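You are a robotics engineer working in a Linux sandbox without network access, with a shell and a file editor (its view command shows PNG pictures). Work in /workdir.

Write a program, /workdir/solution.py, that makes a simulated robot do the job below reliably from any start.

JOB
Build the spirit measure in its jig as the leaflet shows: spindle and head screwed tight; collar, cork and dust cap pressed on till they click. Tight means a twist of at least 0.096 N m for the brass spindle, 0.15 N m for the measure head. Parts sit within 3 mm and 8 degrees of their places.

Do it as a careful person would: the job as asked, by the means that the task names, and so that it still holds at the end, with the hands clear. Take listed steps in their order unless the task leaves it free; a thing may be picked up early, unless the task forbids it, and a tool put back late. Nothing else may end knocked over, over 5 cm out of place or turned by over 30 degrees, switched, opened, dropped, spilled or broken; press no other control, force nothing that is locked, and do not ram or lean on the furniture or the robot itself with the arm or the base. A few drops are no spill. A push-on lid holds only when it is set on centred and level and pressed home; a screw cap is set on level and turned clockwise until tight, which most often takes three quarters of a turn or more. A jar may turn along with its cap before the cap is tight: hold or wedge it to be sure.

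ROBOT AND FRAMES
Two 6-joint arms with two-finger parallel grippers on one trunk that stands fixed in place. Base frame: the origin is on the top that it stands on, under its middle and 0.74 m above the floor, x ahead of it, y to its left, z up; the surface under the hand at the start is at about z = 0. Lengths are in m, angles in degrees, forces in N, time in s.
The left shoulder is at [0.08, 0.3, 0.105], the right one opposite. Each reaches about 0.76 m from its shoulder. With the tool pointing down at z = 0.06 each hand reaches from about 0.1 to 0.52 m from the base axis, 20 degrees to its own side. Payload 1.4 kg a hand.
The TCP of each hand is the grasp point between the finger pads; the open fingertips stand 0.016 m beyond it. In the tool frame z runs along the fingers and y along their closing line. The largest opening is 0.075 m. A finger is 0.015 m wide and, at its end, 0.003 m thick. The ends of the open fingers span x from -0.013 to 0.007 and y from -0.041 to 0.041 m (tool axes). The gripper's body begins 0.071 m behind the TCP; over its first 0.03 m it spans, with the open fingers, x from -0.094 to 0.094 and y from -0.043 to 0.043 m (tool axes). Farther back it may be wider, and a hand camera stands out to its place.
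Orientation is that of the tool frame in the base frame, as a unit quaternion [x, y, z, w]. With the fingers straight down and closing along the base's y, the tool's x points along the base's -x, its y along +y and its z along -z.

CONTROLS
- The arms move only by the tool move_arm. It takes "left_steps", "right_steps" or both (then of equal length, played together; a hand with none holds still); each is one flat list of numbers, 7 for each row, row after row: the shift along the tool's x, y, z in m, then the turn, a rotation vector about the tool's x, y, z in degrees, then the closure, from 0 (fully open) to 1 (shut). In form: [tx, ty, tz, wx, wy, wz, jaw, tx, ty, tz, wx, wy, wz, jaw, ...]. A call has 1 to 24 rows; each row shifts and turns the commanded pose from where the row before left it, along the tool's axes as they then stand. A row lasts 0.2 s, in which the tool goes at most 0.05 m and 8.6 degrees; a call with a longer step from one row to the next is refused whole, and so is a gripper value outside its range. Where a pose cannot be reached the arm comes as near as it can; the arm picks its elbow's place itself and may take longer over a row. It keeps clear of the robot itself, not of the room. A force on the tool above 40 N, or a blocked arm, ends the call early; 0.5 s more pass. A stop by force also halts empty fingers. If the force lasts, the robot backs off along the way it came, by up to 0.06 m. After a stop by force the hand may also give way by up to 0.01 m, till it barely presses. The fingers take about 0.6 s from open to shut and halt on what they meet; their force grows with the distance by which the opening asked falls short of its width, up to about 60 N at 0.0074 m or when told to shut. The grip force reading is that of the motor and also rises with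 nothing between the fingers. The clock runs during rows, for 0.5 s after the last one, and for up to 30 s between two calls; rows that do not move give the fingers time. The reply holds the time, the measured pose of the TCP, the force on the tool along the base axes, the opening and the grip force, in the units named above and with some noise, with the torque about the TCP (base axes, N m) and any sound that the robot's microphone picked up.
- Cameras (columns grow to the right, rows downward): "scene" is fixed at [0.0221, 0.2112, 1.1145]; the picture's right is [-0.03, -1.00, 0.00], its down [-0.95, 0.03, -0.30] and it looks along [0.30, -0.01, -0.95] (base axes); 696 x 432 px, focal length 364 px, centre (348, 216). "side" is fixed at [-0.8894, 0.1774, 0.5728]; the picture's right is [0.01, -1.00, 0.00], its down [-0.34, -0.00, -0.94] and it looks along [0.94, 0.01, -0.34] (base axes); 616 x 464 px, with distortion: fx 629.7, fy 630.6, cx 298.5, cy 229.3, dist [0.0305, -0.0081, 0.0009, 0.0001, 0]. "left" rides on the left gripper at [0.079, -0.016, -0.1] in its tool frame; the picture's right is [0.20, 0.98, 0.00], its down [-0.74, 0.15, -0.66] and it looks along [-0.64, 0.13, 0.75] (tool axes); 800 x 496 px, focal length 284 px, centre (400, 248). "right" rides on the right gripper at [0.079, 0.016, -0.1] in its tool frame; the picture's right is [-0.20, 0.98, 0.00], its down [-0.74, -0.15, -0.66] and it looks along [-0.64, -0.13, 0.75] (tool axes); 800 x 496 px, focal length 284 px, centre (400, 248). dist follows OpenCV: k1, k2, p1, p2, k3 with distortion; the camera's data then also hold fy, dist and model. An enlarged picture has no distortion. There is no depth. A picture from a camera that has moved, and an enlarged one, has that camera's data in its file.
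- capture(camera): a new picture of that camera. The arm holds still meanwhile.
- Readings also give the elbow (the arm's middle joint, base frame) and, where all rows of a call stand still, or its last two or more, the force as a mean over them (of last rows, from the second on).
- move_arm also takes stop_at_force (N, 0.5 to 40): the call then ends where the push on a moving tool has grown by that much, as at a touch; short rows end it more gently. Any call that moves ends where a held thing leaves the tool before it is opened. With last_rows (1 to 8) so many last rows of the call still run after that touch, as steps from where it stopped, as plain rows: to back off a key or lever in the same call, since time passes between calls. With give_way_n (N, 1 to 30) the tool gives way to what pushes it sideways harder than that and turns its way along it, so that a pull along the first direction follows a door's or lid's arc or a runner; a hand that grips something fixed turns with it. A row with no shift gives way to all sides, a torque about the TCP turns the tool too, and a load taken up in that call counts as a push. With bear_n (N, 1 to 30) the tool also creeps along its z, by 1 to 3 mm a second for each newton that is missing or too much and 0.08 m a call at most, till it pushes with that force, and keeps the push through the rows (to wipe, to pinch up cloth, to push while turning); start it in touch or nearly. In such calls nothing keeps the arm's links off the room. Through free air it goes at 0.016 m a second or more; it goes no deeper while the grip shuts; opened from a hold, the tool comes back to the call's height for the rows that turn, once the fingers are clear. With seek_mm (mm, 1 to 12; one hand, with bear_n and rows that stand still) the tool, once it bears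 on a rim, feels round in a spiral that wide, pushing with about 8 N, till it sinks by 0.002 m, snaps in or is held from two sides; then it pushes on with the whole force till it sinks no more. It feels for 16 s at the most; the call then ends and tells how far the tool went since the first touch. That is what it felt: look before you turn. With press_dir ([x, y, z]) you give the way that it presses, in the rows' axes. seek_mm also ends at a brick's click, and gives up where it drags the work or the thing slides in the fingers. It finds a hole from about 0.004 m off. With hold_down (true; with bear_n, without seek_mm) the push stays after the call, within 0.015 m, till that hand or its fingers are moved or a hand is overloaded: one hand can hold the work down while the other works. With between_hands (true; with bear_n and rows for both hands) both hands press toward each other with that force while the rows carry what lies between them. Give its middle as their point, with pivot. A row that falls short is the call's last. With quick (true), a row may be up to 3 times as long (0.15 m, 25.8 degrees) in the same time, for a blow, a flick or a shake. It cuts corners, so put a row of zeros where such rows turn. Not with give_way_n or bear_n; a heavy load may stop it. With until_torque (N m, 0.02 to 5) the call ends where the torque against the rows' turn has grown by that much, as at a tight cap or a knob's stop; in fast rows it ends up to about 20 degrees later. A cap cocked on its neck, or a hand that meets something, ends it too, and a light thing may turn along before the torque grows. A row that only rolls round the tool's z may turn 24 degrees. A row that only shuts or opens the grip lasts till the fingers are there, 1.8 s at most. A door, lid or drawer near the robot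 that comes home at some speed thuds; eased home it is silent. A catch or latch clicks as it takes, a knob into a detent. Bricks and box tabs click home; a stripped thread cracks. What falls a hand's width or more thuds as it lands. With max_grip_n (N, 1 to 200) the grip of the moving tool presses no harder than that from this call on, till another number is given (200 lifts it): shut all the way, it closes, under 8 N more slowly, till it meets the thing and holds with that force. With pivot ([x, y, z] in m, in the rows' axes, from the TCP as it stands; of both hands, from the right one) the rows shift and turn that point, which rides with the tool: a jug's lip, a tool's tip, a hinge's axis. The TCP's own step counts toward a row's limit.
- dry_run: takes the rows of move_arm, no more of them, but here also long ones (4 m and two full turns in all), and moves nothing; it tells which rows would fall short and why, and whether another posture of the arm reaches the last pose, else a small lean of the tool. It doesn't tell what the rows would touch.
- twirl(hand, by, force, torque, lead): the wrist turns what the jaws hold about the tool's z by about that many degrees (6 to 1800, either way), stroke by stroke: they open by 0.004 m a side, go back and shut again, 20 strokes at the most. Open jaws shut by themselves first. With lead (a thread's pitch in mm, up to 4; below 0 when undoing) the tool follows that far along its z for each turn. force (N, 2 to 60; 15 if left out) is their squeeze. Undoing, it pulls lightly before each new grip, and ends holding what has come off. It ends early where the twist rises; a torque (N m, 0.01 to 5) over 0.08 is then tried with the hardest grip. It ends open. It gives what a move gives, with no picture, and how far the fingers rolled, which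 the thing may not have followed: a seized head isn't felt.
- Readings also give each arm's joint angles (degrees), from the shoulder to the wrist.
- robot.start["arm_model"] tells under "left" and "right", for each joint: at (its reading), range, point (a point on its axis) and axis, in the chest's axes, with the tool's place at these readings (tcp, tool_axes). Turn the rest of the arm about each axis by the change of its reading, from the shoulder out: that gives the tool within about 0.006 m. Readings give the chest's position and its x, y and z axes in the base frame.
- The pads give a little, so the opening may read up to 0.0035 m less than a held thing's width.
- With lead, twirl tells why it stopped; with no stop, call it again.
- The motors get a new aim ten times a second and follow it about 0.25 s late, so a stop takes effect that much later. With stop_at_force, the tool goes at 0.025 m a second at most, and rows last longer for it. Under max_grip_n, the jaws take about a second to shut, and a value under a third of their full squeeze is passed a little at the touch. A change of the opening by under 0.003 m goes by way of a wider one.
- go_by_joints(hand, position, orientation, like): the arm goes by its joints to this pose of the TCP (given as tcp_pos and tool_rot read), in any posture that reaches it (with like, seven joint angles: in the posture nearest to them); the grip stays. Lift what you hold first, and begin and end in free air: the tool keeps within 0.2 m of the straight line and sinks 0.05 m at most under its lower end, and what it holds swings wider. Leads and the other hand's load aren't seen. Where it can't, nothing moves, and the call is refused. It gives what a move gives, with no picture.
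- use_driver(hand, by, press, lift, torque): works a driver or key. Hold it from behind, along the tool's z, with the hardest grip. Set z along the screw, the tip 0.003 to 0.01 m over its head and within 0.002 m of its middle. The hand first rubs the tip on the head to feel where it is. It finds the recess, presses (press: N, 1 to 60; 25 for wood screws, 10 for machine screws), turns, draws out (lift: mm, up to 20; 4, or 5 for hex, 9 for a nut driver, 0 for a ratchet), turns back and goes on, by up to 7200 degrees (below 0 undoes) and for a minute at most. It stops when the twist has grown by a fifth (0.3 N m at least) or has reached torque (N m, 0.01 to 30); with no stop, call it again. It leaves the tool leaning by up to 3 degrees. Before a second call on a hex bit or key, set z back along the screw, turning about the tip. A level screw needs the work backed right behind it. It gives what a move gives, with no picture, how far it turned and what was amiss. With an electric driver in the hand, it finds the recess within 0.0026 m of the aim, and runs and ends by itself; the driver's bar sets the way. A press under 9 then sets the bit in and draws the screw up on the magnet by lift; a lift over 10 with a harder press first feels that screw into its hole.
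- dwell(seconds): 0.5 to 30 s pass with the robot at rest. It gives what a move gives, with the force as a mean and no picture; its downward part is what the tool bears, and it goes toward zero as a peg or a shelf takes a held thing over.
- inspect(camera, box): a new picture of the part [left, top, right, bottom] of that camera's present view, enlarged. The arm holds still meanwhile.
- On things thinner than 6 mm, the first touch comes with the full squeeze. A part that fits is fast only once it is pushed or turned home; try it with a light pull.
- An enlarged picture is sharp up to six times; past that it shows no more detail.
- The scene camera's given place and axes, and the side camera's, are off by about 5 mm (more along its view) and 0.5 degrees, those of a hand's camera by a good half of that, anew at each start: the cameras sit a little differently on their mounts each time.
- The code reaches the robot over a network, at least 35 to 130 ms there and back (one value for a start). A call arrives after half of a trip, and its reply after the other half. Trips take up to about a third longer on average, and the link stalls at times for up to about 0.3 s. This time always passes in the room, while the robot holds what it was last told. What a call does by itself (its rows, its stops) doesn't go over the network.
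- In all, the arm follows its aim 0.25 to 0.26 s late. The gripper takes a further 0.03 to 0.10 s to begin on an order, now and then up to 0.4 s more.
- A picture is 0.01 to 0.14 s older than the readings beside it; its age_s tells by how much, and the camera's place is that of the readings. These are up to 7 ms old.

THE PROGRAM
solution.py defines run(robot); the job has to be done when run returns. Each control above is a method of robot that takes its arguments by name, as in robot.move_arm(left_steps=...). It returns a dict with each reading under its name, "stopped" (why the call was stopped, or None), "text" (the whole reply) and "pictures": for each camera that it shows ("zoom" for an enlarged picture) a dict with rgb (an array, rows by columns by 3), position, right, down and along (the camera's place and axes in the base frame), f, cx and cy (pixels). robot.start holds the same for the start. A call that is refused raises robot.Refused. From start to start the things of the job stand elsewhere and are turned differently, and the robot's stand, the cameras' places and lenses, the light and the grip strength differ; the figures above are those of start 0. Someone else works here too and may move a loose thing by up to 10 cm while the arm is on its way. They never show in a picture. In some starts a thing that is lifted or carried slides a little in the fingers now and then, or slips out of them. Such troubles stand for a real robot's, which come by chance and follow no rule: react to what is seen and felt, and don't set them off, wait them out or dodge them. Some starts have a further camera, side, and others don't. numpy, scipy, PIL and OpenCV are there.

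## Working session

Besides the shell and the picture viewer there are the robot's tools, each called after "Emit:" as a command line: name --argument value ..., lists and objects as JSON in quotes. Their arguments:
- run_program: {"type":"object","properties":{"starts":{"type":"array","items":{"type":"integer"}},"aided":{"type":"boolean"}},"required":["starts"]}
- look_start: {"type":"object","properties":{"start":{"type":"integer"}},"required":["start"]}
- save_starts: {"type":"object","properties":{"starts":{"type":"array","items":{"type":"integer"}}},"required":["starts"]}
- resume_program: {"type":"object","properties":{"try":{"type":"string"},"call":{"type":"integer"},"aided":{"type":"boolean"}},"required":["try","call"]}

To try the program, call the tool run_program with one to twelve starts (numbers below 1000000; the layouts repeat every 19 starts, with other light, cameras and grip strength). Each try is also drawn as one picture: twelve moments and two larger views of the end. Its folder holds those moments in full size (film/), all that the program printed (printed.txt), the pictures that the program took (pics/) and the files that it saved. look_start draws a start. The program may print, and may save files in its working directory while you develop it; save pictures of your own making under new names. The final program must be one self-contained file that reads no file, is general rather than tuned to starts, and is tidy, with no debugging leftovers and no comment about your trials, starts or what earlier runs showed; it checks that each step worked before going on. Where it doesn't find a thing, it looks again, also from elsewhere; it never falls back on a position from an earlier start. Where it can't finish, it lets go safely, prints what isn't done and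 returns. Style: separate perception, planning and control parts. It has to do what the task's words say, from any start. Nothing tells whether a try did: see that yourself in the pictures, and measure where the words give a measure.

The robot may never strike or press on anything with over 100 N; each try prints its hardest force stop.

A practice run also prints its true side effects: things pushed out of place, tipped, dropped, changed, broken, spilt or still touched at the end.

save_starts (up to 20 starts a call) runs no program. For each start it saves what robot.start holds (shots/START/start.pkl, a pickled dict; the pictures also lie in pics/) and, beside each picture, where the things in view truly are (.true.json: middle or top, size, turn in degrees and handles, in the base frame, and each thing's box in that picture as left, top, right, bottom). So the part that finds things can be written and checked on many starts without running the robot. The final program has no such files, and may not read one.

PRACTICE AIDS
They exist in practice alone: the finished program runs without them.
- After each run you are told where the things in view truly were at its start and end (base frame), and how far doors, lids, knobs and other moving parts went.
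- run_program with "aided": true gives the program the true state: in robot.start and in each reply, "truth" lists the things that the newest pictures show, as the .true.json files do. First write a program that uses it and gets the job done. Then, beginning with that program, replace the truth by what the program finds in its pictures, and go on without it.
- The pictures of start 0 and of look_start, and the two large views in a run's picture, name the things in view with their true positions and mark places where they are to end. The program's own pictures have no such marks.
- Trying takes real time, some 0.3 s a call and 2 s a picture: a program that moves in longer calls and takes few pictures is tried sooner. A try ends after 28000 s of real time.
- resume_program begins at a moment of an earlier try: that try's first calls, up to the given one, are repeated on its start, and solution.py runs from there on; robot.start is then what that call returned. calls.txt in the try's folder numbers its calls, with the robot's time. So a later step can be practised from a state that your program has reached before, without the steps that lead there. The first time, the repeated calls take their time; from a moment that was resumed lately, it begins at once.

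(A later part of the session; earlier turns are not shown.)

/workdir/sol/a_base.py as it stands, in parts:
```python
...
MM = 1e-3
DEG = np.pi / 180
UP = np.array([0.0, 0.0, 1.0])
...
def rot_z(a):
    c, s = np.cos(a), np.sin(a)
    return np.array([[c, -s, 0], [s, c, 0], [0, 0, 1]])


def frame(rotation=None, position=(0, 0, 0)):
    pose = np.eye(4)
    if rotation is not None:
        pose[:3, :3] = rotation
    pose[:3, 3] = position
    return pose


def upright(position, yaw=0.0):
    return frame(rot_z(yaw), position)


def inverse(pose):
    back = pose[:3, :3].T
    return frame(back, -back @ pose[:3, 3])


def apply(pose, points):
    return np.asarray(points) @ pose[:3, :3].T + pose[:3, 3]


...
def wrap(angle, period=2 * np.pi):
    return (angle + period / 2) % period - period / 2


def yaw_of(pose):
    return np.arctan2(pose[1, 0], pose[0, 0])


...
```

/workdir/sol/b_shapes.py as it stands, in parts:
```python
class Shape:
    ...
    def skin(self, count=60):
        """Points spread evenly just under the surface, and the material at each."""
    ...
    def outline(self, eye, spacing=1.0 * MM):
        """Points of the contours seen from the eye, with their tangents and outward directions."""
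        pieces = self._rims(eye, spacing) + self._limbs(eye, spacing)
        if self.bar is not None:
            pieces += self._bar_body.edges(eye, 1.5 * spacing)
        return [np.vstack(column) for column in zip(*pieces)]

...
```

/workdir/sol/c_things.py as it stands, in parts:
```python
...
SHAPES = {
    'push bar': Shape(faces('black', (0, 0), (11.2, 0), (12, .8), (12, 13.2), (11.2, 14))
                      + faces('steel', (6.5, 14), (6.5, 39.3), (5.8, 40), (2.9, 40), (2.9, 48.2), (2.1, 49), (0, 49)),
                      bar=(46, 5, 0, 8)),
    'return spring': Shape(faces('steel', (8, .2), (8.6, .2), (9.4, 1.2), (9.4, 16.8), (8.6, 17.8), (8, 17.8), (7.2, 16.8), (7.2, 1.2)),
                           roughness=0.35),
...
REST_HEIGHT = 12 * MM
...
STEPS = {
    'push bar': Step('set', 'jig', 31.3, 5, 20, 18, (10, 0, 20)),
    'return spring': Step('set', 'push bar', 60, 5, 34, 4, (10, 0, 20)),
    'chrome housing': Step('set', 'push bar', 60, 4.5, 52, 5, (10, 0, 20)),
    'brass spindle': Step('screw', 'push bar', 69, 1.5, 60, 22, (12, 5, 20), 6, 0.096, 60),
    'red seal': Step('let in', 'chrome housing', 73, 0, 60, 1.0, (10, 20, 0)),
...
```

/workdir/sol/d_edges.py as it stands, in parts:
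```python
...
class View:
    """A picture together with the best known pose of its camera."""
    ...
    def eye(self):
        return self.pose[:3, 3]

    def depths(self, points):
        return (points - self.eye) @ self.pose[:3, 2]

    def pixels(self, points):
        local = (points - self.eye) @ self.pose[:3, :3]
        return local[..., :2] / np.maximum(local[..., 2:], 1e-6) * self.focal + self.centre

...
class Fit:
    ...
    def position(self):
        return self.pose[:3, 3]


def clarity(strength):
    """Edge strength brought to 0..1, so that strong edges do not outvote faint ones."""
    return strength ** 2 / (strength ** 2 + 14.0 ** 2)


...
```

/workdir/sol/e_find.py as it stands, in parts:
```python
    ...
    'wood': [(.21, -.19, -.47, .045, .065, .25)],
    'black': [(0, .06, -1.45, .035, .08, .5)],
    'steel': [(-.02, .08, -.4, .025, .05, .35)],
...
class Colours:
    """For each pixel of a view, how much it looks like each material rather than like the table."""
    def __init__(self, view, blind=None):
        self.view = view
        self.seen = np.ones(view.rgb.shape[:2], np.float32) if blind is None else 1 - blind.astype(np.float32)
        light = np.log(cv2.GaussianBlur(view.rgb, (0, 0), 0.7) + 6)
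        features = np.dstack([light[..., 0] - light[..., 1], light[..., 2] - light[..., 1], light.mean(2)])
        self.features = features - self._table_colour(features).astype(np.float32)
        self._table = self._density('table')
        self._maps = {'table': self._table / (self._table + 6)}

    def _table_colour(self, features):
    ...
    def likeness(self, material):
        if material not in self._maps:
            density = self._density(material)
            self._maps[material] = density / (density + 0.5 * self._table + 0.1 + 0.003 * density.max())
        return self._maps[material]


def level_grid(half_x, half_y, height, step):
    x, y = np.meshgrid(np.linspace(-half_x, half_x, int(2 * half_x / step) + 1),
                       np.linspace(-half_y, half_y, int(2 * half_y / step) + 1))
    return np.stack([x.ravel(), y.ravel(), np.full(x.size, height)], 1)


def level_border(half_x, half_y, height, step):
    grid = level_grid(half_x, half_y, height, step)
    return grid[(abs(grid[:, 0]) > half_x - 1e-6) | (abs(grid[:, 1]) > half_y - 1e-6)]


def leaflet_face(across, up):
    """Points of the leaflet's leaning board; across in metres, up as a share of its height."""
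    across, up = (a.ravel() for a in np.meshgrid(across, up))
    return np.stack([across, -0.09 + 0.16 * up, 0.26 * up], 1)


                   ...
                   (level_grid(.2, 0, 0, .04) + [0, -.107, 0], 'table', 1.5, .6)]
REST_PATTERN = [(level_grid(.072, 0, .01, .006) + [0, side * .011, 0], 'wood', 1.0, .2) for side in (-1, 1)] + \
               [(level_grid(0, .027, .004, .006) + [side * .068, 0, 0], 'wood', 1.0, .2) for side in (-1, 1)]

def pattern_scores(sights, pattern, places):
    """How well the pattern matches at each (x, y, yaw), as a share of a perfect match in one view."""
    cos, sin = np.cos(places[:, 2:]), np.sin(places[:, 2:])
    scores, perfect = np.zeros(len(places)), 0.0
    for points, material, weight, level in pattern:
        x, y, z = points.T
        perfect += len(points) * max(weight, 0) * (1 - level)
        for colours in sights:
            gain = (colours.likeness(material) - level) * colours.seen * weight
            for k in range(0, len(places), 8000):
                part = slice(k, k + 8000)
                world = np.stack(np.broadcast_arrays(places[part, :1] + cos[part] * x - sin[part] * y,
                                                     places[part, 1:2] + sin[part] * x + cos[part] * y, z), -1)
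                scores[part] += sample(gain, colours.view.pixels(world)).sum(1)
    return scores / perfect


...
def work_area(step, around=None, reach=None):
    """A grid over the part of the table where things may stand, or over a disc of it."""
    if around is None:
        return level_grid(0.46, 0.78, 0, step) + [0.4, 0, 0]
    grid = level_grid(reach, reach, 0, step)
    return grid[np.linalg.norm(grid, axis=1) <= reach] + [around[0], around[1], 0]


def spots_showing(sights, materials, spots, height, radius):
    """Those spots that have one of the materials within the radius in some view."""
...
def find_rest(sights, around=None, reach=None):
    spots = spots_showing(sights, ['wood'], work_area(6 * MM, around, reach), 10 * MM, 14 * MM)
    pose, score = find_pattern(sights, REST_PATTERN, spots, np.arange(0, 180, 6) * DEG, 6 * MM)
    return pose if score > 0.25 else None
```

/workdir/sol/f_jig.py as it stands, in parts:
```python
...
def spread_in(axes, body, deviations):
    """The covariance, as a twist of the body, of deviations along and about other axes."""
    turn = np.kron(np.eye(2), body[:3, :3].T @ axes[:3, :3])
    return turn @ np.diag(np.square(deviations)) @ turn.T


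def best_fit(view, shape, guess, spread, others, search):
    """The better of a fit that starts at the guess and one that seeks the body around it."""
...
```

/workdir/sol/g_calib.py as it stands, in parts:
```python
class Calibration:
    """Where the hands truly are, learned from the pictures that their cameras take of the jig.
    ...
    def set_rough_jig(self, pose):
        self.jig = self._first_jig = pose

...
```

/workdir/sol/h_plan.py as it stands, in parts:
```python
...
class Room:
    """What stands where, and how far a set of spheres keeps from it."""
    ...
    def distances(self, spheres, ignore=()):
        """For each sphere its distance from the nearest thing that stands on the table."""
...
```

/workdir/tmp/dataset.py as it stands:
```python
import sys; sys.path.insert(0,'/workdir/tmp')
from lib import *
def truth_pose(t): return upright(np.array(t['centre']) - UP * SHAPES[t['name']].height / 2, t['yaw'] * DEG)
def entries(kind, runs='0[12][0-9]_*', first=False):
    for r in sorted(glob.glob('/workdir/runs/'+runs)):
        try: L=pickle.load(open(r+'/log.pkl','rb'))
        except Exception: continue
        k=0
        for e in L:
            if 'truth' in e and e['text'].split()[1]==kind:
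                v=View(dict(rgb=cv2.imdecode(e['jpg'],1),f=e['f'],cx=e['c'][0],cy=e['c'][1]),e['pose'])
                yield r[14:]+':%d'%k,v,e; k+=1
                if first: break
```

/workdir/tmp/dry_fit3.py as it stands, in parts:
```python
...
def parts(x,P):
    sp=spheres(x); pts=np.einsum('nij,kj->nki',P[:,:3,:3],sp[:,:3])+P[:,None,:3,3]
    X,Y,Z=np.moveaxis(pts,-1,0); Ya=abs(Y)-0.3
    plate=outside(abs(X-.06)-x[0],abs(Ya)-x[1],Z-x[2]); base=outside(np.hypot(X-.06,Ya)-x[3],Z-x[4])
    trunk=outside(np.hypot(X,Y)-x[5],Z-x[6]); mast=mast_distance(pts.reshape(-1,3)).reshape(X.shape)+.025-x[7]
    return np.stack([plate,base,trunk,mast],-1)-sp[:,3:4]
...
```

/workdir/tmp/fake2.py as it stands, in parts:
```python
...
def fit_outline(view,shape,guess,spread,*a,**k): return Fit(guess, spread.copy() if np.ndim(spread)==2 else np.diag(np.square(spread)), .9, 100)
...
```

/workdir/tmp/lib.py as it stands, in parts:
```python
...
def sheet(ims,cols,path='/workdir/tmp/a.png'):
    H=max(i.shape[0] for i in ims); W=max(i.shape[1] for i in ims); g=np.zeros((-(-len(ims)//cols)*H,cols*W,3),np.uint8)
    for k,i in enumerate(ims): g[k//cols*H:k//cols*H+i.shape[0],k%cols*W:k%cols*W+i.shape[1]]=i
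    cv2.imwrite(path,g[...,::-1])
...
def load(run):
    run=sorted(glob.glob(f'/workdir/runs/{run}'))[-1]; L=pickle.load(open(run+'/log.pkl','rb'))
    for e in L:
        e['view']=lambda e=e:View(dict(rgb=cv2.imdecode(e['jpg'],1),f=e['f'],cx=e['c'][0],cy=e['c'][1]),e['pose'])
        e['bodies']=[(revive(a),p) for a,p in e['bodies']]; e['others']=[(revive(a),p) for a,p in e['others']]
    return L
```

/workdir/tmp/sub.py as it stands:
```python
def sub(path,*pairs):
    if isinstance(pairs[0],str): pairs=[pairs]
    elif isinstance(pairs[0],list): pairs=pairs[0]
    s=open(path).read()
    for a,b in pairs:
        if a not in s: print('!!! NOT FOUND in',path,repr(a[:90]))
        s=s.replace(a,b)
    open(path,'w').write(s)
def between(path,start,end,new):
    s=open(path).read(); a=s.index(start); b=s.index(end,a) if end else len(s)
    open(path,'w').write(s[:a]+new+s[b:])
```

```bash
cd /workdir && cat > tmp/edit.py <<'EOF'
import sys; sys.path.insert(0,'tmp')
from sub import *
between('sol/e_find.py','REST_PATTERN =','\n\n\ndef pattern_scores','''REST_PATTERN = [(np.vstack([level_grid(.072, 0, .01, .006) + [0, side * .011, 0] for side in (-1, 1)]
                           + [level_grid(0, .027, .004, .006) + [side * .068, 0, 0] for side in (-1, 1)]), 'wood', 1.0, .2),
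                (level_border(.085, .04, 0, .012), 'wood', -1.0, .0),
                (level_border(.085, .04, 0, .012), 'table', 0.5, .6)]''')
open('sol/f_parts.py','w').write('''

def part_pattern(name, pose):
    """The pattern of a part that rests in that pose over the origin, with bare table round it."""
    points, materials = SHAPES[name].skin()
    points, around = apply(pose, points), np.array([rot_z(a)[:, 0] for a in np.arange(24) * np.pi / 12])
    border = points[np.argmax(points @ around.T, 0)] * [1, 1, 0] + around * 7 * MM
    return ([(points[materials == material], material, 1.0, .1) for material in set(materials)]
            + [(border, materials[0], -1.5, .0), (border, 'table', 1.0, .5)])


def likely_poses(sight, name, resting, spots, count):
    """The poses near the spots in which a part that rests so matches the view's colours best."""
    shape, pattern = SHAPES[name], part_pattern(name, resting)
    spots = spots_showing([sight], shape.materials[:1], spots, resting[2, 3] + 5 * MM, shape.radius)
    turns = np.pi if abs(resting[2, 2]) > 0.99 else 2 * np.pi
    yaws = np.arange(0, turns, 12 * DEG) if shape.bar is not None or turns > np.pi else np.zeros(1)
    if len(yaws) > 1 and len(spots):
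        core = [(points[np.hypot(*points.T[:2]) < 14 * MM], *rest) for points, *rest in pattern[:-2]]
        spots = spots[np.argsort(-pattern_scores([sight], core, spots * [1, 1, 0]))[:1500]]
    places = np.c_[np.repeat(spots[:, :2], len(yaws), 0), np.tile(yaws, len(spots))]
    scores, found = pattern_scores([sight], pattern, places), []
    while len(found) < count and len(places) and scores.max() > 0.1:
        best = np.argmax(scores)
        found.append((upright([*places[best, :2], 0], places[best, 2]) @ resting, scores[best]))
        scores[np.linalg.norm(places[:, :2] - places[best, :2], axis=1) < 8 * MM + shape.radius / 2] = 0
    return found
''')
EOF
python tmp/edit.py && cd tmp && cat > det2.py <<'EOF'
from dataset import *
S=pickle.load(open('det.pkl','rb'))
def V(d): return View(dict(rgb=d['rgb'],f=d['f'],cx=d['c'][0],cy=d['c'][1]),d['pose'])
J={d['tag'].split(':')[0]:(d['jig'],d['leaflet']) for d in S if 'jig' in d}
kind=sys.argv[1]; R=[]; done=set()
for d in S:
    key=d['tag'].split('start')[1]
    if d['kind']!=kind or key in done: continue
    done.add(key)
    t0=time.time()
    jig,lf=J[d['tag'].split(':')[0]]; v=V(d); blind=(~d['seen']).astype(np.uint8)
    face=apply(lf,leaflet_face([-.22,.22],[0,1.02]))
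    if v.depths(face).min()>.02: cv2.fillConvexPoly(blind,cv2.convexHull(v.pixels(face).astype(np.int32)),1)
    c=Colours(v,blind); spots=work_area(3*MM,jig[:3,3],.58); spots=spots[apply(inverse(jig),spots)[:,1]<.4]
    if kind=='wide': spots=spots[np.linalg.norm(spots-v.eye,axis=1)<.45]
    line=''
    if kind=='scene':
        r=find_rest([c]); t=d['truth']['seal rest']; line+='rest %3.0f '%(np.linalg.norm((r[:3,3]-t['centre'])[:2])*1000)
    for n in STEPS:
        F=likely_poses(c,n,frame(None,UP*(REST_HEIGHT if 'seal' in n else 0)),spots,6); rank=None
        for k,(p,sc) in enumerate(F):
            f=fit_outline(v,SHAPES[n],p,np.array([4*MM,4*MM,.5*MM,.1*DEG,.1*DEG,8*DEG]),search=4*MM)
            t=d['truth'][n]; tp=d['parts'][n][0] if n in d['parts'] else truth_pose(t); good=np.linalg.norm((f.position-tp[:3,3])[:2])<(.006 if n in d['parts'] else .02)
            sc2=pattern_scores([c],part_pattern(n,upright(UP*f.position[2])),np.array([[*f.position[:2],yaw_of(f.pose)]]))[0]
            R.append((d['tag'],n,good,sc,sc2,f.support,f.points,f.pose,v.focal/v.depths(f.position)/1000))
            if good and rank is None: rank=k; best=(sc2,f.support)
        line+=(' %d(%.2f %.2f)'%(rank,*best) if rank is not None else '  MISSING    ' if n in d['parts'] else '  --         ')
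    print(d['tag'][4:].ljust(10),line,'%.1fs'%(time.time()-t0))
pickle.dump(R,open('detR_%s.pkl'%kind,'wb'))
EOF
python det2.py scene > o1.txt & cd /workdir/tmp; python det2.py wide > o2.txt; wait; cat o1.txt o2.txt
```

```text
start1:0   rest   8   MISSING     0(0.84 0.62) 0(0.49 0.61) 0(0.63 0.82) 0(0.84 0.83) 0(0.97 0.80) 0(0.81 0.83) 0(0.84 0.65) 0(0.93 0.82) 0(0.82 0.79) 0(0.86 0.70) 5.3s
start10:0  rest   7   MISSING     0(0.76 0.63) 0(0.82 0.67) 0(0.81 0.74) 0(0.84 0.83) 0(0.72 0.83) 0(0.84 0.78) 0(0.79 0.66) 0(0.94 0.87) 0(0.71 0.76) 0(0.92 0.86) 4.2s
start11:0  rest   8   MISSING     0(0.89 0.72) 0(0.58 0.42) 0(0.90 0.68) 0(0.85 0.89) 0(0.89 0.72) 0(0.87 0.68) 0(0.65 0.65) 0(0.92 0.70) 0(0.91 0.83) 0(0.97 0.94) 4.5s
start13:0  rest   5   MISSING     0(0.72 0.78) 4(0.30 0.58) 0(0.81 0.85) 0(0.74 0.77) 0(0.75 0.73) 0(0.79 0.73) 0(0.80 0.79) 0(0.81 0.93) 0(0.70 0.86) 0(0.89 0.88) 4.4s
start2:0   rest  10   MISSING     0(0.61 0.68) 5(0.40 0.55) 0(0.80 0.85) 0(0.55 0.64) 0(0.70 0.91) 0(0.52 0.71) 0(0.79 0.79) 0(0.54 0.76) 0(0.65 0.85) 0(0.83 0.89) 4.4s
start4:0   rest   5   MISSING     0(0.85 0.73) 0(0.65 0.61) 0(0.86 0.75) 0(0.89 0.80) 0(0.71 0.87) 0(0.87 0.81) 0(0.87 0.73) 0(0.97 0.96) 0(0.74 0.81) 0(0.97 0.96) 3.8s
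start7:0   rest  10   MISSING     0(0.79 0.57) 0(0.73 0.63) 0(0.93 0.59) 0(0.75 0.83) 0(0.76 0.78) 0(0.72 0.76) 0(0.81 0.74) 0(0.64 0.58) 0(0.82 0.80) 0(0.91 0.95) 4.0s
start9:0   rest  10   MISSING     0(0.68 0.79) 0(0.72 0.55) 0(0.78 0.77) 0(0.84 0.83) 0(0.72 0.84) 0(0.86 0.74) 0(0.85 0.78) 0(0.95 0.91) 0(0.74 0.85) 0(0.83 0.87) 4.0s
start0:0   rest  11  4(0.87 0.85) 0(0.66 0.57) 0(0.58 0.33) 0(0.81 0.75) 0(0.64 0.82) 0(0.63 0.80) 0(0.72 0.81) 0(0.87 0.76) 0(0.82 0.80) 0(0.73 0.78) 0(0.97 0.96) 3.7s
start12:0  rest   8   MISSING     0(0.75 0.81) 0(0.82 0.66) 0(0.84 0.78) 0(0.88 0.72) 0(0.72 0.90) 0(0.90 0.71) 0(0.88 0.67) 0(0.95 0.81) 0(0.89 0.71) 0(0.97 0.92) 3.8s
start15:0  rest  10   MISSING     1(0.69 0.84)  MISSING     0(0.88 0.87) 0(0.76 0.81) 0(0.72 0.95) 0(0.75 0.82) 0(0.89 0.79) 0(0.96 0.97) 0(0.67 0.81) 0(0.85 0.93) 4.0s
start3:0   rest  14   MISSING     0(0.77 0.66) 0(0.69 0.56) 0(0.84 0.69) 0(0.82 0.79) 0(0.72 0.81) 0(0.86 0.71) 0(0.81 0.73) 0(0.86 0.94) 0(0.73 0.75) 0(0.87 0.95) 3.8s
start19:0  rest  10   MISSING     1(0.80 0.82) 0(0.65 0.55) 0(0.68 0.78) 0(0.81 0.93) 0(0.92 0.72) 0(0.88 0.84) 0(0.81 0.55) 0(0.92 0.75) 0(0.88 0.66) 0(0.97 0.90) 4.0s
start20:0  rest   9   MISSING      MISSING      MISSING     0(0.68 0.78) 0(0.85 0.69) 0(0.80 0.88) 0(0.80 0.83) 0(0.82 0.62) 0(0.92 0.72) 0(0.73 0.78) 0(0.86 0.84) 3.8s
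start21:0  rest   3   MISSING     0(0.75 0.70) 1(0.53 0.57) 0(0.85 0.70) 0(0.72 0.71) 1(0.96 0.75) 0(0.71 0.70) 0(0.72 0.69) 0(0.61 0.70) 0(0.77 0.84) 0(0.96 0.86) 3.9s
start22:0  rest  10  4(0.87 0.71) 0(0.80 0.72) 0(0.75 0.60) 0(0.86 0.82) 0(0.85 0.85) 0(0.74 0.74) 0(0.89 0.75) 0(0.87 0.76) 0(0.93 0.95) 0(0.73 0.78) 0(0.96 0.96) 3.7s
start24:0  rest   6   MISSING     0(0.90 0.69) 0(0.79 0.59) 0(0.81 0.82) 0(0.83 0.90) 0(0.69 0.59) 0(0.83 0.83) 0(0.81 0.62) 0(0.95 0.83) 0(0.71 0.80) 0(0.77 0.94) 3.8s
start25:0  rest   2   MISSING     0(0.82 0.80) 0(0.69 0.53) 0(0.81 0.76) 0(0.68 0.78) 0(0.71 0.93) 0(0.73 0.73) 0(0.83 0.78) 0(0.96 0.84) 0(0.74 0.85) 0(0.81 0.94) 3.7s
start26:0  rest   8   MISSING     0(0.59 0.63)  MISSING     0(0.79 0.79) 0(0.63 0.78) 0(0.95 0.74) 0(0.62 0.76) 0(0.81 0.62) 0(0.89 0.74) 0(0.72 0.77) 0(0.97 0.95) 3.7s
start27:0  rest   6   MISSING     0(0.70 0.71) 0(0.80 0.62) 0(0.94 0.64) 0(0.81 0.76) 0(0.72 0.88) 0(0.80 0.73) 0(0.64 0.73) 0(0.84 0.92) 0(0.74 0.80) 1(0.81 0.88) 3.8s
start28:0  rest  15   MISSING     0(0.82 0.85) 0(0.84 0.56) 0(0.84 0.79) 0(0.85 0.80) 0(0.71 0.82) 0(0.85 0.77) 0(0.80 0.60) 0(0.97 0.89) 0(0.80 0.70) 0(0.89 0.84) 4.1s
start29:0  rest   3   MISSING     0(0.73 0.66) 0(0.75 0.57) 0(0.83 0.79) 0(0.76 0.77) 0(0.69 0.87) 0(0.77 0.75) 0(0.80 0.58) 0(0.90 0.94) 0(0.73 0.74) 0(0.86 0.97) 3.9s
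start31:0  rest   5   MISSING     0(0.79 0.78) 0(0.79 0.65) 0(0.81 0.82) 0(0.87 0.86) 0(0.72 0.86) 0(0.89 0.73) 0(0.83 0.61) 0(0.95 0.85) 0(0.92 0.75) 0(0.97 0.89) 3.9s
start32:0  rest   5   MISSING     0(0.74 0.83) 0(0.65 0.58) 0(0.83 0.84) 0(0.76 0.82) 0(0.81 0.74) 0(0.80 0.72) 0(0.82 0.71) 0(0.84 0.87) 0(0.76 0.82) 0(0.94 0.86) 3.8s
start1:0    0(0.64 0.87) 4(0.39 0.31)  --           MISSING      --          0(0.70 0.73)  --          0(0.67 0.87)  MISSING     0(0.51 0.80)  MISSING     1.2s
start1:1    0(0.63 0.87) 0(0.55 0.79)  --          0(0.61 0.81)  --          0(0.65 0.79)  --          1(0.25 0.83)  MISSING     0(0.56 0.84) 0(0.71 0.94) 1.3s
start10:0    MISSING      --           --          0(0.73 0.87)  --           MISSING      --          0(0.65 0.85) 0(0.57 0.86)  MISSING     0(0.72 0.72) 1.3s
start10:1   0(0.68 0.55)  --           --          0(0.59 0.88)  --          0(0.70 0.81)  --          1(0.39 0.74) 0(0.59 0.75)  --          0(0.69 0.96) 1.3s
start11:0    MISSING     0(0.53 0.82)  MISSING      --           MISSING     0(0.59 0.76)  MISSING      --           --          0(0.67 0.76) 4(0.72 0.97) 1.3s
start11:1   2(0.44 0.19) 1(0.66 0.88)  --          0(0.75 0.92)  --          0(0.42 0.66)  --           --          0(0.67 0.84) 0(0.70 0.74) 0(0.76 0.96) 1.2s
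start13:0    MISSING     0(0.59 0.81)  --          1(0.73 0.78) 0(0.24 0.85) 0(0.65 0.84)  --           MISSING      MISSING      MISSING      MISSING     1.1s
start13:1   0(0.66 0.81) 1(0.49 0.32)  --          1(0.44 0.70) 0(0.17 0.83)  --           --          0(0.60 0.88)  --          0(0.66 0.87) 0(0.74 0.96) 1.3s
start2:0    0(0.67 0.84)  --           --          0(0.75 0.87)  --          0(0.69 0.79)  --          0(0.61 0.85)  MISSING     0(0.66 0.72)  MISSING     1.3s
start2:1     MISSING      --           --          0(0.72 0.93)  --           MISSING      --          0(0.61 0.88)  MISSING     0(0.64 0.85)  MISSING     1.3s
start4:0    0(0.71 0.52) 1(0.55 0.72)  --           MISSING      --           MISSING      --           MISSING     0(0.59 0.90)  MISSING     0(0.71 0.91) 1.3s
start4:1    0(0.58 0.82) 0(0.62 0.73)  --          0(0.67 0.89)  --          0(0.68 0.80)  --          0(0.64 0.85) 0(0.61 0.86) 0(0.70 0.89) 0(0.72 0.95) 1.3s
start7:0     --          0(0.57 0.85)  --          0(0.72 0.94)  --           MISSING      --          0(0.63 0.86)  MISSING      MISSING      MISSING     1.2s
start7:1     --          0(0.54 0.75)  --          0(0.75 0.90)  --           --           --          0(0.59 0.86) 0(0.66 0.95) 0(0.62 0.72)  MISSING     1.3s
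start9:0     MISSING     2(0.52 0.85) 3(0.31 0.55)  --           --          0(0.69 0.74)  --          0(0.62 0.77) 0(0.51 0.89)  --           MISSING     1.2s
start9:1    1(0.54 0.87)  --          1(0.41 0.57) 0(0.69 0.86)  --           MISSING      --          0(0.49 0.79) 0(0.59 0.81) 0(0.71 0.90)  MISSING     1.2s
start0:0     --           MISSING      MISSING     0(0.74 0.89)  MISSING     0(0.59 0.81)  MISSING     0(0.46 0.76)  --          0(0.63 0.77)  --          1.2s
start0:1    0(0.67 0.84)  --           --          0(0.79 0.89) 0(0.56 0.57) 0(0.60 0.70)  --          0(0.46 0.70) 0(0.66 0.80) 0(0.47 0.57) 0(0.74 0.88) 1.3s
start12:0    --          0(0.58 0.76) 1(0.29 0.61) 0(0.74 0.94)  --          0(0.67 0.82)  --          0(0.62 0.87)  MISSING     0(0.66 0.85) 0(0.71 0.99) 1.4s
start12:1    --           MISSING      --          0(0.73 0.89)  --          0(0.35 0.36)  --          0(0.64 0.87) 0(0.35 0.52) 0(0.64 0.84) 0(0.68 0.94) 1.3s
start15:0   0(0.63 0.54) 0(0.47 0.79)  --          0(0.71 0.95)  --          0(0.50 0.75)  --           MISSING      MISSING     0(0.60 0.78)  MISSING     1.3s
start15:1   0(0.54 0.69) 1(0.52 0.90)  --          0(0.77 0.94) 0(0.49 0.69)  --           --           MISSING     0(0.63 0.87)  --          0(0.72 0.88) 1.4s
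start3:0    0(0.71 0.71)  --           MISSING      --           --           MISSING      --          0(0.62 0.87)  MISSING      MISSING      MISSING     1.3s
start3:1    2(0.58 0.38) 0(0.64 0.66) 0(0.47 0.56)  --           --          0(0.73 0.75)  --          0(0.47 0.87)  MISSING      MISSING     0(0.73 0.86) 1.2s
```

```bash
cd /workdir/tmp && cat > det3.py <<'EOF'
from dataset import *
S=pickle.load(open('det.pkl','rb')); R=pickle.load(open('detR_scene.pkl','rb'))
def V(d): return View(dict(rgb=d['rgb'],f=d['f'],cx=d['c'][0],cy=d['c'][1]),d['pose'])
ims=[]
for tag in ('014_start15:0','018_start20:0','018_start26:0'):
    d=[d for d in S if d['tag']==tag and d['kind']=='scene'][0]; v=V(d); c=Colours(v,~d['seen'])
    im=d['rgb'].copy()
    for r in R:
        if r[0]==tag and r[1] in('chrome housing','return spring'): cv2.circle(im,tuple(v.pixels(r[7][:3,3]).astype(int)),40 if r[1][0]=='c' else 22,(255,0,255) if r[1][0]=='c' else (0,255,0),4)
    ims+=[cv2.resize(x,None,fx=.33,fy=.33,interpolation=cv2.INTER_AREA) for x in (im,(np.dstack([c.likeness('chrome'),c.likeness('table'),1-c.seen])*255).astype(np.uint8))]
sheet(ims,2)
EOF
python det3.py
```

```text
(no output)
```

View /workdir/tmp/a.png

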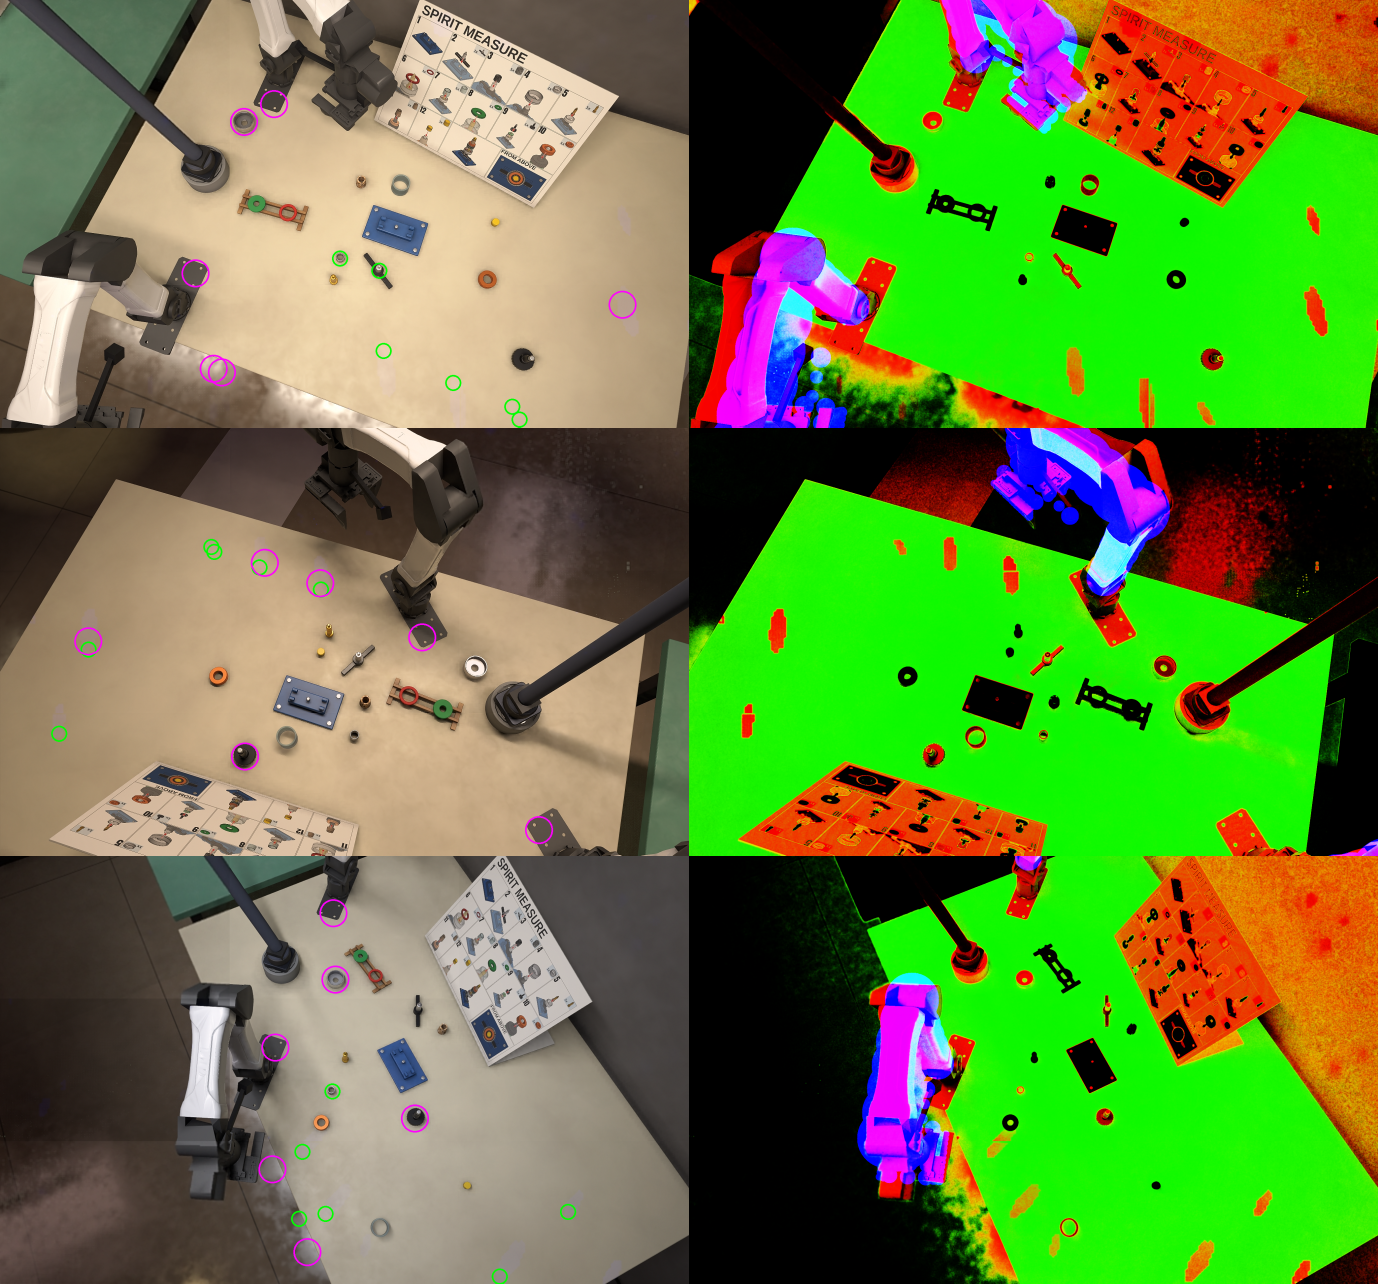

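```bash
cd /workdir && cat > tmp/edit.py <<'EOF'
import sys; sys.path.insert(0,'tmp')
from sub import *
sub('sol/e_find.py',"""        self._maps = {'table': self._table / (self._table + 6)}
""","""        soft = cv2.GaussianBlur(view.rgb, (0, 0), 1.0)
        steps = np.linalg.norm([cv2.Sobel(soft, cv2.CV_32F, *d) * 0.3 for d in ((1, 0), (0, 1))], axis=(0, 3))
        self._maps = {'table': self._table / (self._table + 6), 'edge': cv2.dilate(clarity(steps), np.ones((7, 7)))}
""")
open('sol/f_parts.py','w').write('''

AROUND = np.array([rot_z(a)[:, 0] for a in np.arange(24) * np.pi / 12])


def part_pattern(name, pose):
    """The pattern of a part that rests in that pose over the origin, with bare table round it."""
    points, materials = SHAPES[name].skin()
    points = apply(pose, points)
    border = points[np.argmax(points @ AROUND.T, 0)] * [1, 1, 0] + AROUND * 7 * MM
    return ([(points[materials == material], material, 1.0, .1) for material in set(materials)]
            + [(points[::2], 'edge', 1.5, .5), (border, materials[0], -1.0, .0), (border, 'table', 1.0, .5)])


def likely_poses(sight, name, resting, spots, count):
    """The poses on the spots in which a part that rests so matches the view's colours best, with their scores."""
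    shape, pattern = SHAPES[name], part_pattern(name, resting)
    for material in (shape.materials[0], 'edge'):
        spots = spots_showing([sight], [material], spots, 8 * MM, shape.radius)
    on_table = [(AROUND[::2] * (shape.extent + 20 * MM), 'table', 1.0, .3)]
    spots = spots[pattern_scores([sight], on_table, spots * [1, 1, 0]) > 0]
    turns = 2 * np.pi if abs(resting[2, 2]) < 0.99 else np.pi if shape.bar is not None else DEG
    yaws = np.arange(0, turns, 10 * DEG)
    places = np.c_[np.repeat(spots[:, :2], len(yaws), 0), np.tile(yaws, len(spots))]
    scores, found = pattern_scores([sight], pattern, places), []
    while len(found) < count and len(places) and scores.max() > 0.1:
        best = np.argmax(scores)
        found.append((upright([*places[best, :2], 0], places[best, 2]) @ resting, scores[best]))
        scores[np.linalg.norm(places[:, :2] - places[best, :2], axis=1) < 8 * MM + shape.radius / 2] = 0
    return found
''')
sub('tmp/det2.py',[("<.45]","<.6]"),("likely_poses(c,n,frame(None,UP*(REST_HEIGHT if 'seal' in n else 0)),spots,6)","likely_poses(c,n,frame(None,UP*(REST_HEIGHT if 'seal' in n else 0)),spots,4)"),("(.006 if n","(.009 if n")])
EOF
python tmp/edit.py; cd tmp; python det2.py scene > o1.txt & cd /workdir/tmp; python det2.py wide > o2.txt; wait; cut -c1-200 o1.txt | awk '/MISS| [1-9]\(/'; tail -1 o1.txt; cat > det4.py <<'EOF'
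from dataset import *
for kind in ('scene','wide'):
    R=pickle.load(open('detR_%s.pkl'%kind,'rb')); print(kind)
    for n in STEPS:
        G={}
        for r in R:
            if r[1]==n and r[2]: G[r[0]]=max(G.get(r[0],(0,)),(r[4]*r[5],r[4],r[5]))
        g=np.array(sorted(G.values())); b=sorted([(r[4]*r[5],r[4],r[5],r[0][4:]) for r in R if r[1]==n and not r[2]])[::-1]
        print(n.ljust(15),len(g),'true',np.percentile(g[:,0],[0,10,50]),'false',' '.join('%.2f(%.2f %.2f %s)'%x for x in b[:3]))
EOF
python det4.py
```

```text
start1:0   rest   8  3(0.70 0.77) 0(0.89 0.62) 0(0.66 0.61) 0(0.73 0.82) 0(0.87 0.83) 0(0.95 0.80) 0(0.73 0.83) 0(0.83 0.65) 0(0.94 0.82) 0(0.86 0.79) 0(0.84 0.71) 5.8s
start11:0  rest   8  0(0.80 0.82) 0(0.92 0.72) 0(0.71 0.42) 0(0.91 0.68) 0(0.87 0.89) 0(0.91 0.72) 0(0.78 0.68) 0(0.71 0.65) 0(0.93 0.70) 0(0.93 0.83) 1(0.89 0.94) 5.7s
start13:0  rest   5  0(0.80 0.57) 0(0.80 0.78) 1(0.36 0.58) 0(0.84 0.85) 0(0.80 0.77) 0(0.81 0.73) 0(0.66 0.73) 0(0.76 0.79) 0(0.83 0.93) 0(0.79 0.86) 0(0.85 0.88) 5.4s
start2:0   rest  10  0(0.78 0.89) 0(0.73 0.68) 1(0.56 0.55) 0(0.84 0.85) 0(0.67 0.64) 0(0.73 0.91) 0(0.66 0.71) 0(0.78 0.79) 0(0.64 0.76) 0(0.76 0.85) 0(0.80 0.89) 5.6s
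start4:0   rest   5  2(0.76 0.87) 0(0.90 0.73) 0(0.75 0.60) 0(0.88 0.75) 0(0.90 0.80) 0(0.75 0.87) 0(0.76 0.81) 0(0.82 0.73) 0(0.94 0.96) 0(0.82 0.81) 0(0.92 0.96) 4.7s
start7:0   rest  10  0(0.87 0.85) 0(0.85 0.57) 0(0.81 0.63) 0(0.94 0.59) 0(0.81 0.83) 0(0.83 0.78) 0(0.76 0.76) 0(0.84 0.74) 0(0.72 0.58) 0(0.87 0.80) 1(0.90 0.95) 4.7s
start15:0  rest  10  0(0.83 0.87) 1(0.77 0.84) 0(0.74 0.28) 0(0.91 0.87) 0(0.82 0.81) 0(0.78 0.95) 0(0.70 0.82) 0(0.87 0.79) 0(0.95 0.97) 0(0.77 0.81) 1(0.86 0.93) 4.6s
start20:0  rest   9   MISSING     0(0.63 0.76) 0(0.54 0.54) 0(0.76 0.78) 0(0.87 0.69) 0(0.85 0.88) 0(0.73 0.83) 0(0.81 0.61) 0(0.93 0.72) 0(0.80 0.78) 0(0.86 0.84) 5.0s
start21:0  rest   3  1(0.75 0.65) 0(0.82 0.70) 0(0.70 0.57) 0(0.89 0.70) 0(0.79 0.71) 1(0.95 0.75) 0(0.74 0.70) 0(0.77 0.69) 0(0.70 0.70) 0(0.83 0.84) 0(0.93 0.86) 5.2s
start27:0  rest   6  0(0.81 0.91) 0(0.80 0.71) 0(0.87 0.62) 0(0.95 0.64) 0(0.84 0.76) 0(0.80 0.88) 0(0.74 0.73) 0(0.66 0.73) 0(0.86 0.92) 0(0.82 0.80) 1(0.84 0.88) 4.6s
start32:0  rest   5  0(0.81 0.82) 0(0.82 0.83) 0(0.73 0.58) 0(0.85 0.84) 0(0.82 0.82) 0(0.85 0.74) 0(0.67 0.72) 0(0.77 0.71) 0(0.84 0.87) 0(0.83 0.82) 0(0.88 0.86) 4.3s
scene
push bar        23 true [0.46 0.52 0.68] false 0.28(0.72 0.39 start13:0) 0.27(0.75 0.37 start10:0) 0.25(0.75 0.34 start24:0)
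return spring   24 true [0.44 0.48 0.61] false 0.55(0.73 0.75 start21:0) 0.44(0.74 0.59 start24:0) 0.44(0.71 0.62 start0:0)
chrome housing  24 true [0.21 0.22 0.43] false 0.33(0.74 0.45 start21:0) 0.30(0.68 0.44 start11:0) 0.21(0.64 0.33 start10:0)
brass spindle   24 true [0.55 0.6  0.66] false 0.51(0.68 0.75 start11:0) 0.43(0.73 0.59 start7:0) 0.34(0.60 0.57 start19:0)
red seal        24 true [0.43 0.58 0.67] false 0.13(0.33 0.40 start2:0) 0.11(0.29 0.38 start0:0) 0.11(0.28 0.37 start0:0)
sight tube      24 true [0.44 0.6  0.65] false 0.42(0.70 0.61 start10:0) 0.39(0.72 0.53 start24:0) 0.38(0.83 0.46 start21:0)
green seal      24 true [0.47 0.49 0.56] false 0.14(0.36 0.37 start2:0) 0.11(0.37 0.31 start0:0) 0.10(0.35 0.29 start7:0)
measure head    24 true [0.45 0.46 0.55] false 0.32(0.60 0.53 start27:0) 0.31(0.67 0.45 start24:0) 0.29(0.67 0.43 start29:0)
copper collar   24 true [0.42 0.54 0.78] false 0.22(0.32 0.69 start24:0) 0.20(0.32 0.61 start4:0) 0.18(0.27 0.69 start19:0)
tapered cork    24 true [0.59 0.61 0.64] false 0.28(0.64 0.44 start29:0) 0.28(0.63 0.45 start10:0) 0.28(0.61 0.46 start3:0)
dust cap        24 true [0.59 0.71 0.8 ] false 0.80(0.93 0.85 start27:0) 0.72(0.80 0.91 start19:0) 0.67(0.88 0.77 start11:0)
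wide
push bar        16 true [0.27 0.41 0.56] false 0.38(0.77 0.50 start13:0) 0.38(0.73 0.52 start10:1) 0.30(0.78 0.39 start4:0)
return spring   12 true [0.49 0.49 0.55] false 0.34(0.61 0.56 start15:0) 0.33(0.77 0.42 start3:0) 0.33(0.71 0.46 start13:0)
chrome housing  3 true [0.25 0.27 0.33] false 0.20(0.61 0.33 start13:0) 0.17(0.59 0.29 start13:0) 0.17(0.61 0.28 start4:0)
brass spindle   20 true [0.36 0.57 0.7 ] false 0.43(0.71 0.60 start15:1) 0.39(0.71 0.55 start7:0) 0.38(0.71 0.54 start15:1)
red seal        4 true [0.38 0.39 0.43] false 0.13(0.34 0.40 start0:0) 0.13(0.31 0.41 start12:0) 0.13(0.27 0.48 start12:0)
sight tube      19 true [0.14 0.32 0.55] false 0.36(0.55 0.66 start13:0) 0.27(0.59 0.45 start10:0) 0.18(0.59 0.31 start0:0)
green seal      2 true [0.42 0.42 0.43] false 0.17(0.43 0.39 start11:0) 0.16(0.43 0.37 start11:0) 0.14(0.43 0.33 start0:0)
measure head    19 true [0.34 0.38 0.6 ] false 0.67(0.80 0.84 start13:0) 0.60(0.69 0.87 start15:1) 0.59(0.69 0.86 start15:1)
copper collar   18 true [0.28 0.48 0.62] false 0.60(0.71 0.85 start3:1) 0.60(0.71 0.84 start3:1) 0.56(0.71 0.80 start3:1)
tapered cork    19 true [0.39 0.5  0.58] false 0.51(0.74 0.69 start10:0) 0.49(0.73 0.67 start4:0) 0.41(0.81 0.51 start3:0)
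dust cap        22 true [0.47 0.54 0.72] false 0.57(0.82 0.69 start2:1) 0.56(0.81 0.69 start2:1) 0.48(0.62 0.78 start0:0)
```

```bash
cd /workdir && cat > tmp/edit.py <<'EOF'
import sys; sys.path.insert(0,'tmp')
from sub import *
sub('sol/e_find.py',"'black': [(0, .06, -1.45, .035, .08, .5)],","'black': [(0, .06, -1.5, .035, .08, .45), (0, .06, -1.1, .03, .07, .45), (-.02, .09, -.45, .025, .05, .35)],")
sub('sol/f_parts.py','''            + [(points[::2], 'edge', 1.5, .5), (border, materials[0], -1.0, .0), (border, 'table', 1.0, .5)])''',
'''            + [(points[::2], 'edge', 1.5, .5), (border, materials[0], -1.0, .0), (border, 'table', 1.0, .5)])''')
open('sol/f_parts.py','a').write('''

class Sighting:
    """A part at one place of a view, with a merit made of its colours and its outline."""

    def __init__(self, view, name, guess, score):
        shape = SHAPES[name]
        spread = spread_in(np.eye(4), guess, [4 * MM, 4 * MM, 1 * MM, 0.3 * DEG, 0.3 * DEG, 8 * DEG])
        fit = best_fit(view, shape, guess, spread, (), 4 * MM)
        self.name, self.pose, self.merit = name, fit.pose, score * fit.support
        pixels = view.pixels(apply(fit.pose, shape.skin()[0])).astype(np.float32)
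        self._middle, self._hull = tuple(pixels.mean(0).tolist()), cv2.convexHull(pixels)

    def overlaps(self, other):
        return any(cv2.pointPolygonTest(a._hull, b._middle, True) > -2 for a, b in ((self, other), (other, self)))


def find_parts(sight, choices):
    """Shares out the things in a view among the parts. choices lists (name, resting pose, spots)."""
    sightings = [Sighting(sight.view, name, pose, score) for name, resting, spots in choices
                 for pose, score in likely_poses(sight, name, resting, spots, 4)]
    names, things, best = list(dict.fromkeys(choice[0] for choice in choices)), [], {}
    merits = np.zeros((len(names), len(sightings)))
    for sighting in sorted(sightings, key=lambda sighting: -sighting.merit):
        column = next((k for k, thing in enumerate(things) if thing.overlaps(sighting)), len(things))
        things += [sighting] * (column == len(things))
        cell = names.index(sighting.name), column
        merits[cell] = best.setdefault(cell, sighting).merit
    cells = zip(*linear_sum_assignment(merits ** 2, maximize=True))
    return {best[cell].name: best[cell] for cell in cells if merits[cell] > 0.17}
''')
EOF
python tmp/edit.py; cd tmp; cat > det5.py <<'EOF'
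from dataset import *
S=pickle.load(open('det.pkl','rb'))
def V(d): return View(dict(rgb=d['rgb'],f=d['f'],cx=d['c'][0],cy=d['c'][1]),d['pose'])
J={d['tag'].split(':')[0]:(d['jig'],d['leaflet']) for d in S if 'jig' in d}
kind=sys.argv[1]; done=set()
for d in S:
    key=d['tag'].split('start')[1]
    if d['kind']!=kind or key in done: continue
    done.add(key); t0=time.time()
    jig,lf=J[d['tag'].split(':')[0]]; v=V(d); blind=(~d['seen']).astype(np.uint8)
    face=apply(lf,leaflet_face([-.22,.22],[0,1.02]))
    if v.depths(face).min()>.02: cv2.fillConvexPoly(blind,cv2.convexHull(v.pixels(face).astype(np.int32)),1)
    c=Colours(v,blind); spots=work_area(3*MM,jig[:3,3],.58)
    room=Room(Calibration()); room.calibration.set_rough_jig(jig); room.leaflet=lf
    spots=spots[room.distances(np.c_[spots+UP*5*MM,np.zeros(len(spots))])>0]
    if kind=='wide': spots=spots[np.linalg.norm(spots-v.eye,axis=1)<.45]
    F=find_parts(c,[(n,frame(None,UP*(REST_HEIGHT if 'seal' in n else 0)),spots) for n in STEPS]); line=''
    for n in STEPS:
        if n in F:
            e=np.linalg.norm((F[n].pose-truth_pose(d['truth'][n]))[:2,3])*1000
            line+=' %.2f%s'%(F[n].merit,'!!' if e>25 else '  ')
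            if n=='push bar': line+='%3.0f'%(wrap(yaw_of(F[n].pose)-d['truth'][n]['yaw']*DEG,np.pi)/DEG)
        else: line+=(' MISS  ' if n in d['parts'] and np.linalg.norm(d['parts'][n][0][:3,3]-v.eye)<(.44 if kind=='wide' else 9) else '  --   ')+'   '*(n=='push bar')
    print(d['tag'][4:].ljust(10),line,'%.1fs'%(time.time()-t0))
EOF
python det5.py scene > o1.txt & cd /workdir/tmp; python det5.py wide > o2.txt; wait; cat o1.txt o2.txt
```

```text
start1:0    0.62    1 0.50   0.44   0.58   0.72   0.72   0.58   0.56   0.73   0.63   0.54   5.0s
start10:0   0.71    1 0.51   0.59   0.61   0.63   0.61   0.58   0.57   0.79   0.61   0.79   5.1s
start11:0   0.70   -0 0.63   0.37   0.63   0.78   0.69   0.53   0.55   0.57   0.76   0.83   4.8s
start13:0   0.45   -7 0.60   0.27   0.67   0.60   0.64   0.42   0.58   0.79   0.67   0.77   5.1s
start2:0    0.68   -0 0.51   0.31   0.70   0.45   0.60   0.46   0.63   0.48   0.63   0.70   5.3s
start4:0    0.70   -0 0.69   0.48   0.65   0.70   0.66   0.56   0.62   0.90   0.67   0.84   5.1s
start7:0    0.74    0 0.52   0.55   0.54   0.60   0.66   0.60   0.65   0.41   0.67   0.87   5.0s
start9:0    0.73    0 0.63   0.48   0.60   0.72   0.62   0.55   0.63   0.80   0.66   0.76   4.4s
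start0:0    0.79    1 0.49   0.24   0.63   0.63   0.60   0.60   0.64   0.69   0.64   0.90   4.3s
start12:0   0.70    0 0.63   0.57   0.66   0.56   0.65   0.52   0.58   0.76   0.62   0.82   4.5s
start15:0   0.74    0 0.65   0.20   0.79   0.62   0.71   0.55   0.69   0.90   0.65   0.81   5.1s
start3:0    0.70    0 0.56   0.49   0.59   0.62   0.65   0.58   0.57   0.80   0.60   0.88   5.7s
start19:0   0.56   -0 0.61   0.39   0.60   0.72   0.66   0.67   0.48   0.68   0.58   0.80   5.0s
start20:0   0.56    0 0.49   0.30   0.60   0.58   0.75   0.57   0.50   0.66   0.59   0.72   5.4s
start21:0   0.62   -0 0.56   0.44   0.61   0.61   0.63   0.53   0.62   0.50   0.68   0.78   5.1s
start22:0   0.66    0 0.63   0.53   0.70   0.74   0.61   0.65   0.64   0.85   0.62   0.92   5.5s
start24:0   0.68    0 0.61   0.52   0.69   0.77   0.45   0.69   0.50   0.76   0.61   0.79   5.5s
start25:0   0.77   -0 0.68   0.45   0.65   0.55   0.69   0.51   0.61   0.75   0.70   0.82   5.5s
start26:0   0.72    0 0.55   0.21   0.65   0.55   0.65   0.51   0.53   0.65   0.62   0.86   5.2s
start27:0   0.78    0 0.60   0.55   0.62   0.59   0.71   0.51   0.46   0.80   0.65   0.78   5.5s
start28:0   0.52    6 0.78   0.49   0.66   0.63   0.63   0.52   0.46   0.72   0.58   0.73   5.3s
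start29:0   0.72   -0 0.53   0.49   0.67   0.63   0.66   0.57   0.47   0.83   0.58   0.84   5.5s
start31:0   0.73   -0 0.59   0.57   0.67   0.75   0.64   0.51   0.52   0.79   0.69   0.77   5.0s
start32:0   0.68   -0 0.64   0.49   0.70   0.64   0.65   0.47   0.53   0.73   0.65   0.75   5.2s
start1:0    0.62    2  --     --     --     --    0.52    --    0.59    --    0.55    --    1.9s
start1:1    0.56    3 0.52    --    0.57    --    0.54    --    0.34    --    0.55   0.76   1.8s
start10:0    --        --     --    0.63    --    0.40    --    0.58   0.61    --    0.58   1.5s
start10:1   0.62   -1 0.19!!  --    0.58    --    0.60    --    MISS   0.52    --    0.73   1.4s
start11:0    --       0.53    --     --     --    0.44    --     --    0.21!! 0.57   0.47   1.3s
start11:1   MISS      0.66    --    0.74    --    0.32    --     --    0.63   0.59   0.80   1.5s
start13:0    --       0.58    --    0.62    --    0.55    --     --     --     --    0.38!! 1.5s
start13:1   0.65    0 0.22!!  --    0.34    --     --     --    0.62    --    0.64   0.76   1.4s
start2:0    0.64   -0  --    0.22   0.61    --    0.54    --    0.58   0.22   0.55    --    1.6s
start2:1    0.40  -21  --     --    0.71    --     --     --    0.61    --    0.64    --    1.5s
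start4:0    0.61   -0 0.51    --    0.62    --     --     --    0.18!! 0.64    --    0.74   1.8s
start4:1    0.59   -1 0.54    --    0.65    --    0.47    --    0.56   0.62   0.70   0.72   1.4s
start7:0     --       0.53    --    0.76    --     --     --    0.60    --    MISS    --    1.4s
start7:1     --       0.53    --    0.67    --     --     --    0.57   0.71   0.52    --    1.4s
start9:0    0.38   -3 0.59   0.30    --     --    0.49    --    0.49   0.55    --    0.24   1.7s
start9:1    0.36    0  --    0.35   0.62    --     --     --    0.48   0.57   0.72    --    1.6s
start0:0     --        --     --    0.73    --    0.55    --    0.45    --    0.59    --    1.3s
start0:1    0.64   -1  --     --    0.69   0.43   0.45    --    0.40   0.58   0.47   0.55   1.8s
start12:0    --       0.54   0.27   0.78    --    0.59    --    0.58    --    0.67   0.77   1.7s
start12:1    --       0.22    --    0.72    --     --     --    0.56   0.19   0.61   0.71   1.9s
start15:0   0.61    2 0.50    --    0.72    --    0.41    --     --     --    0.58    --    1.7s
start15:1   0.46    0 0.64    --    0.78   0.42    --     --     --    0.63    --    0.66   1.7s
start3:0    0.61   -3  --    0.29    --     --    0.21    --    0.61    --     --    0.39   2.1s
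start3:1    MISS      0.49   0.36    --     --    0.56    --    0.50    --     --    0.72   1.9s
```

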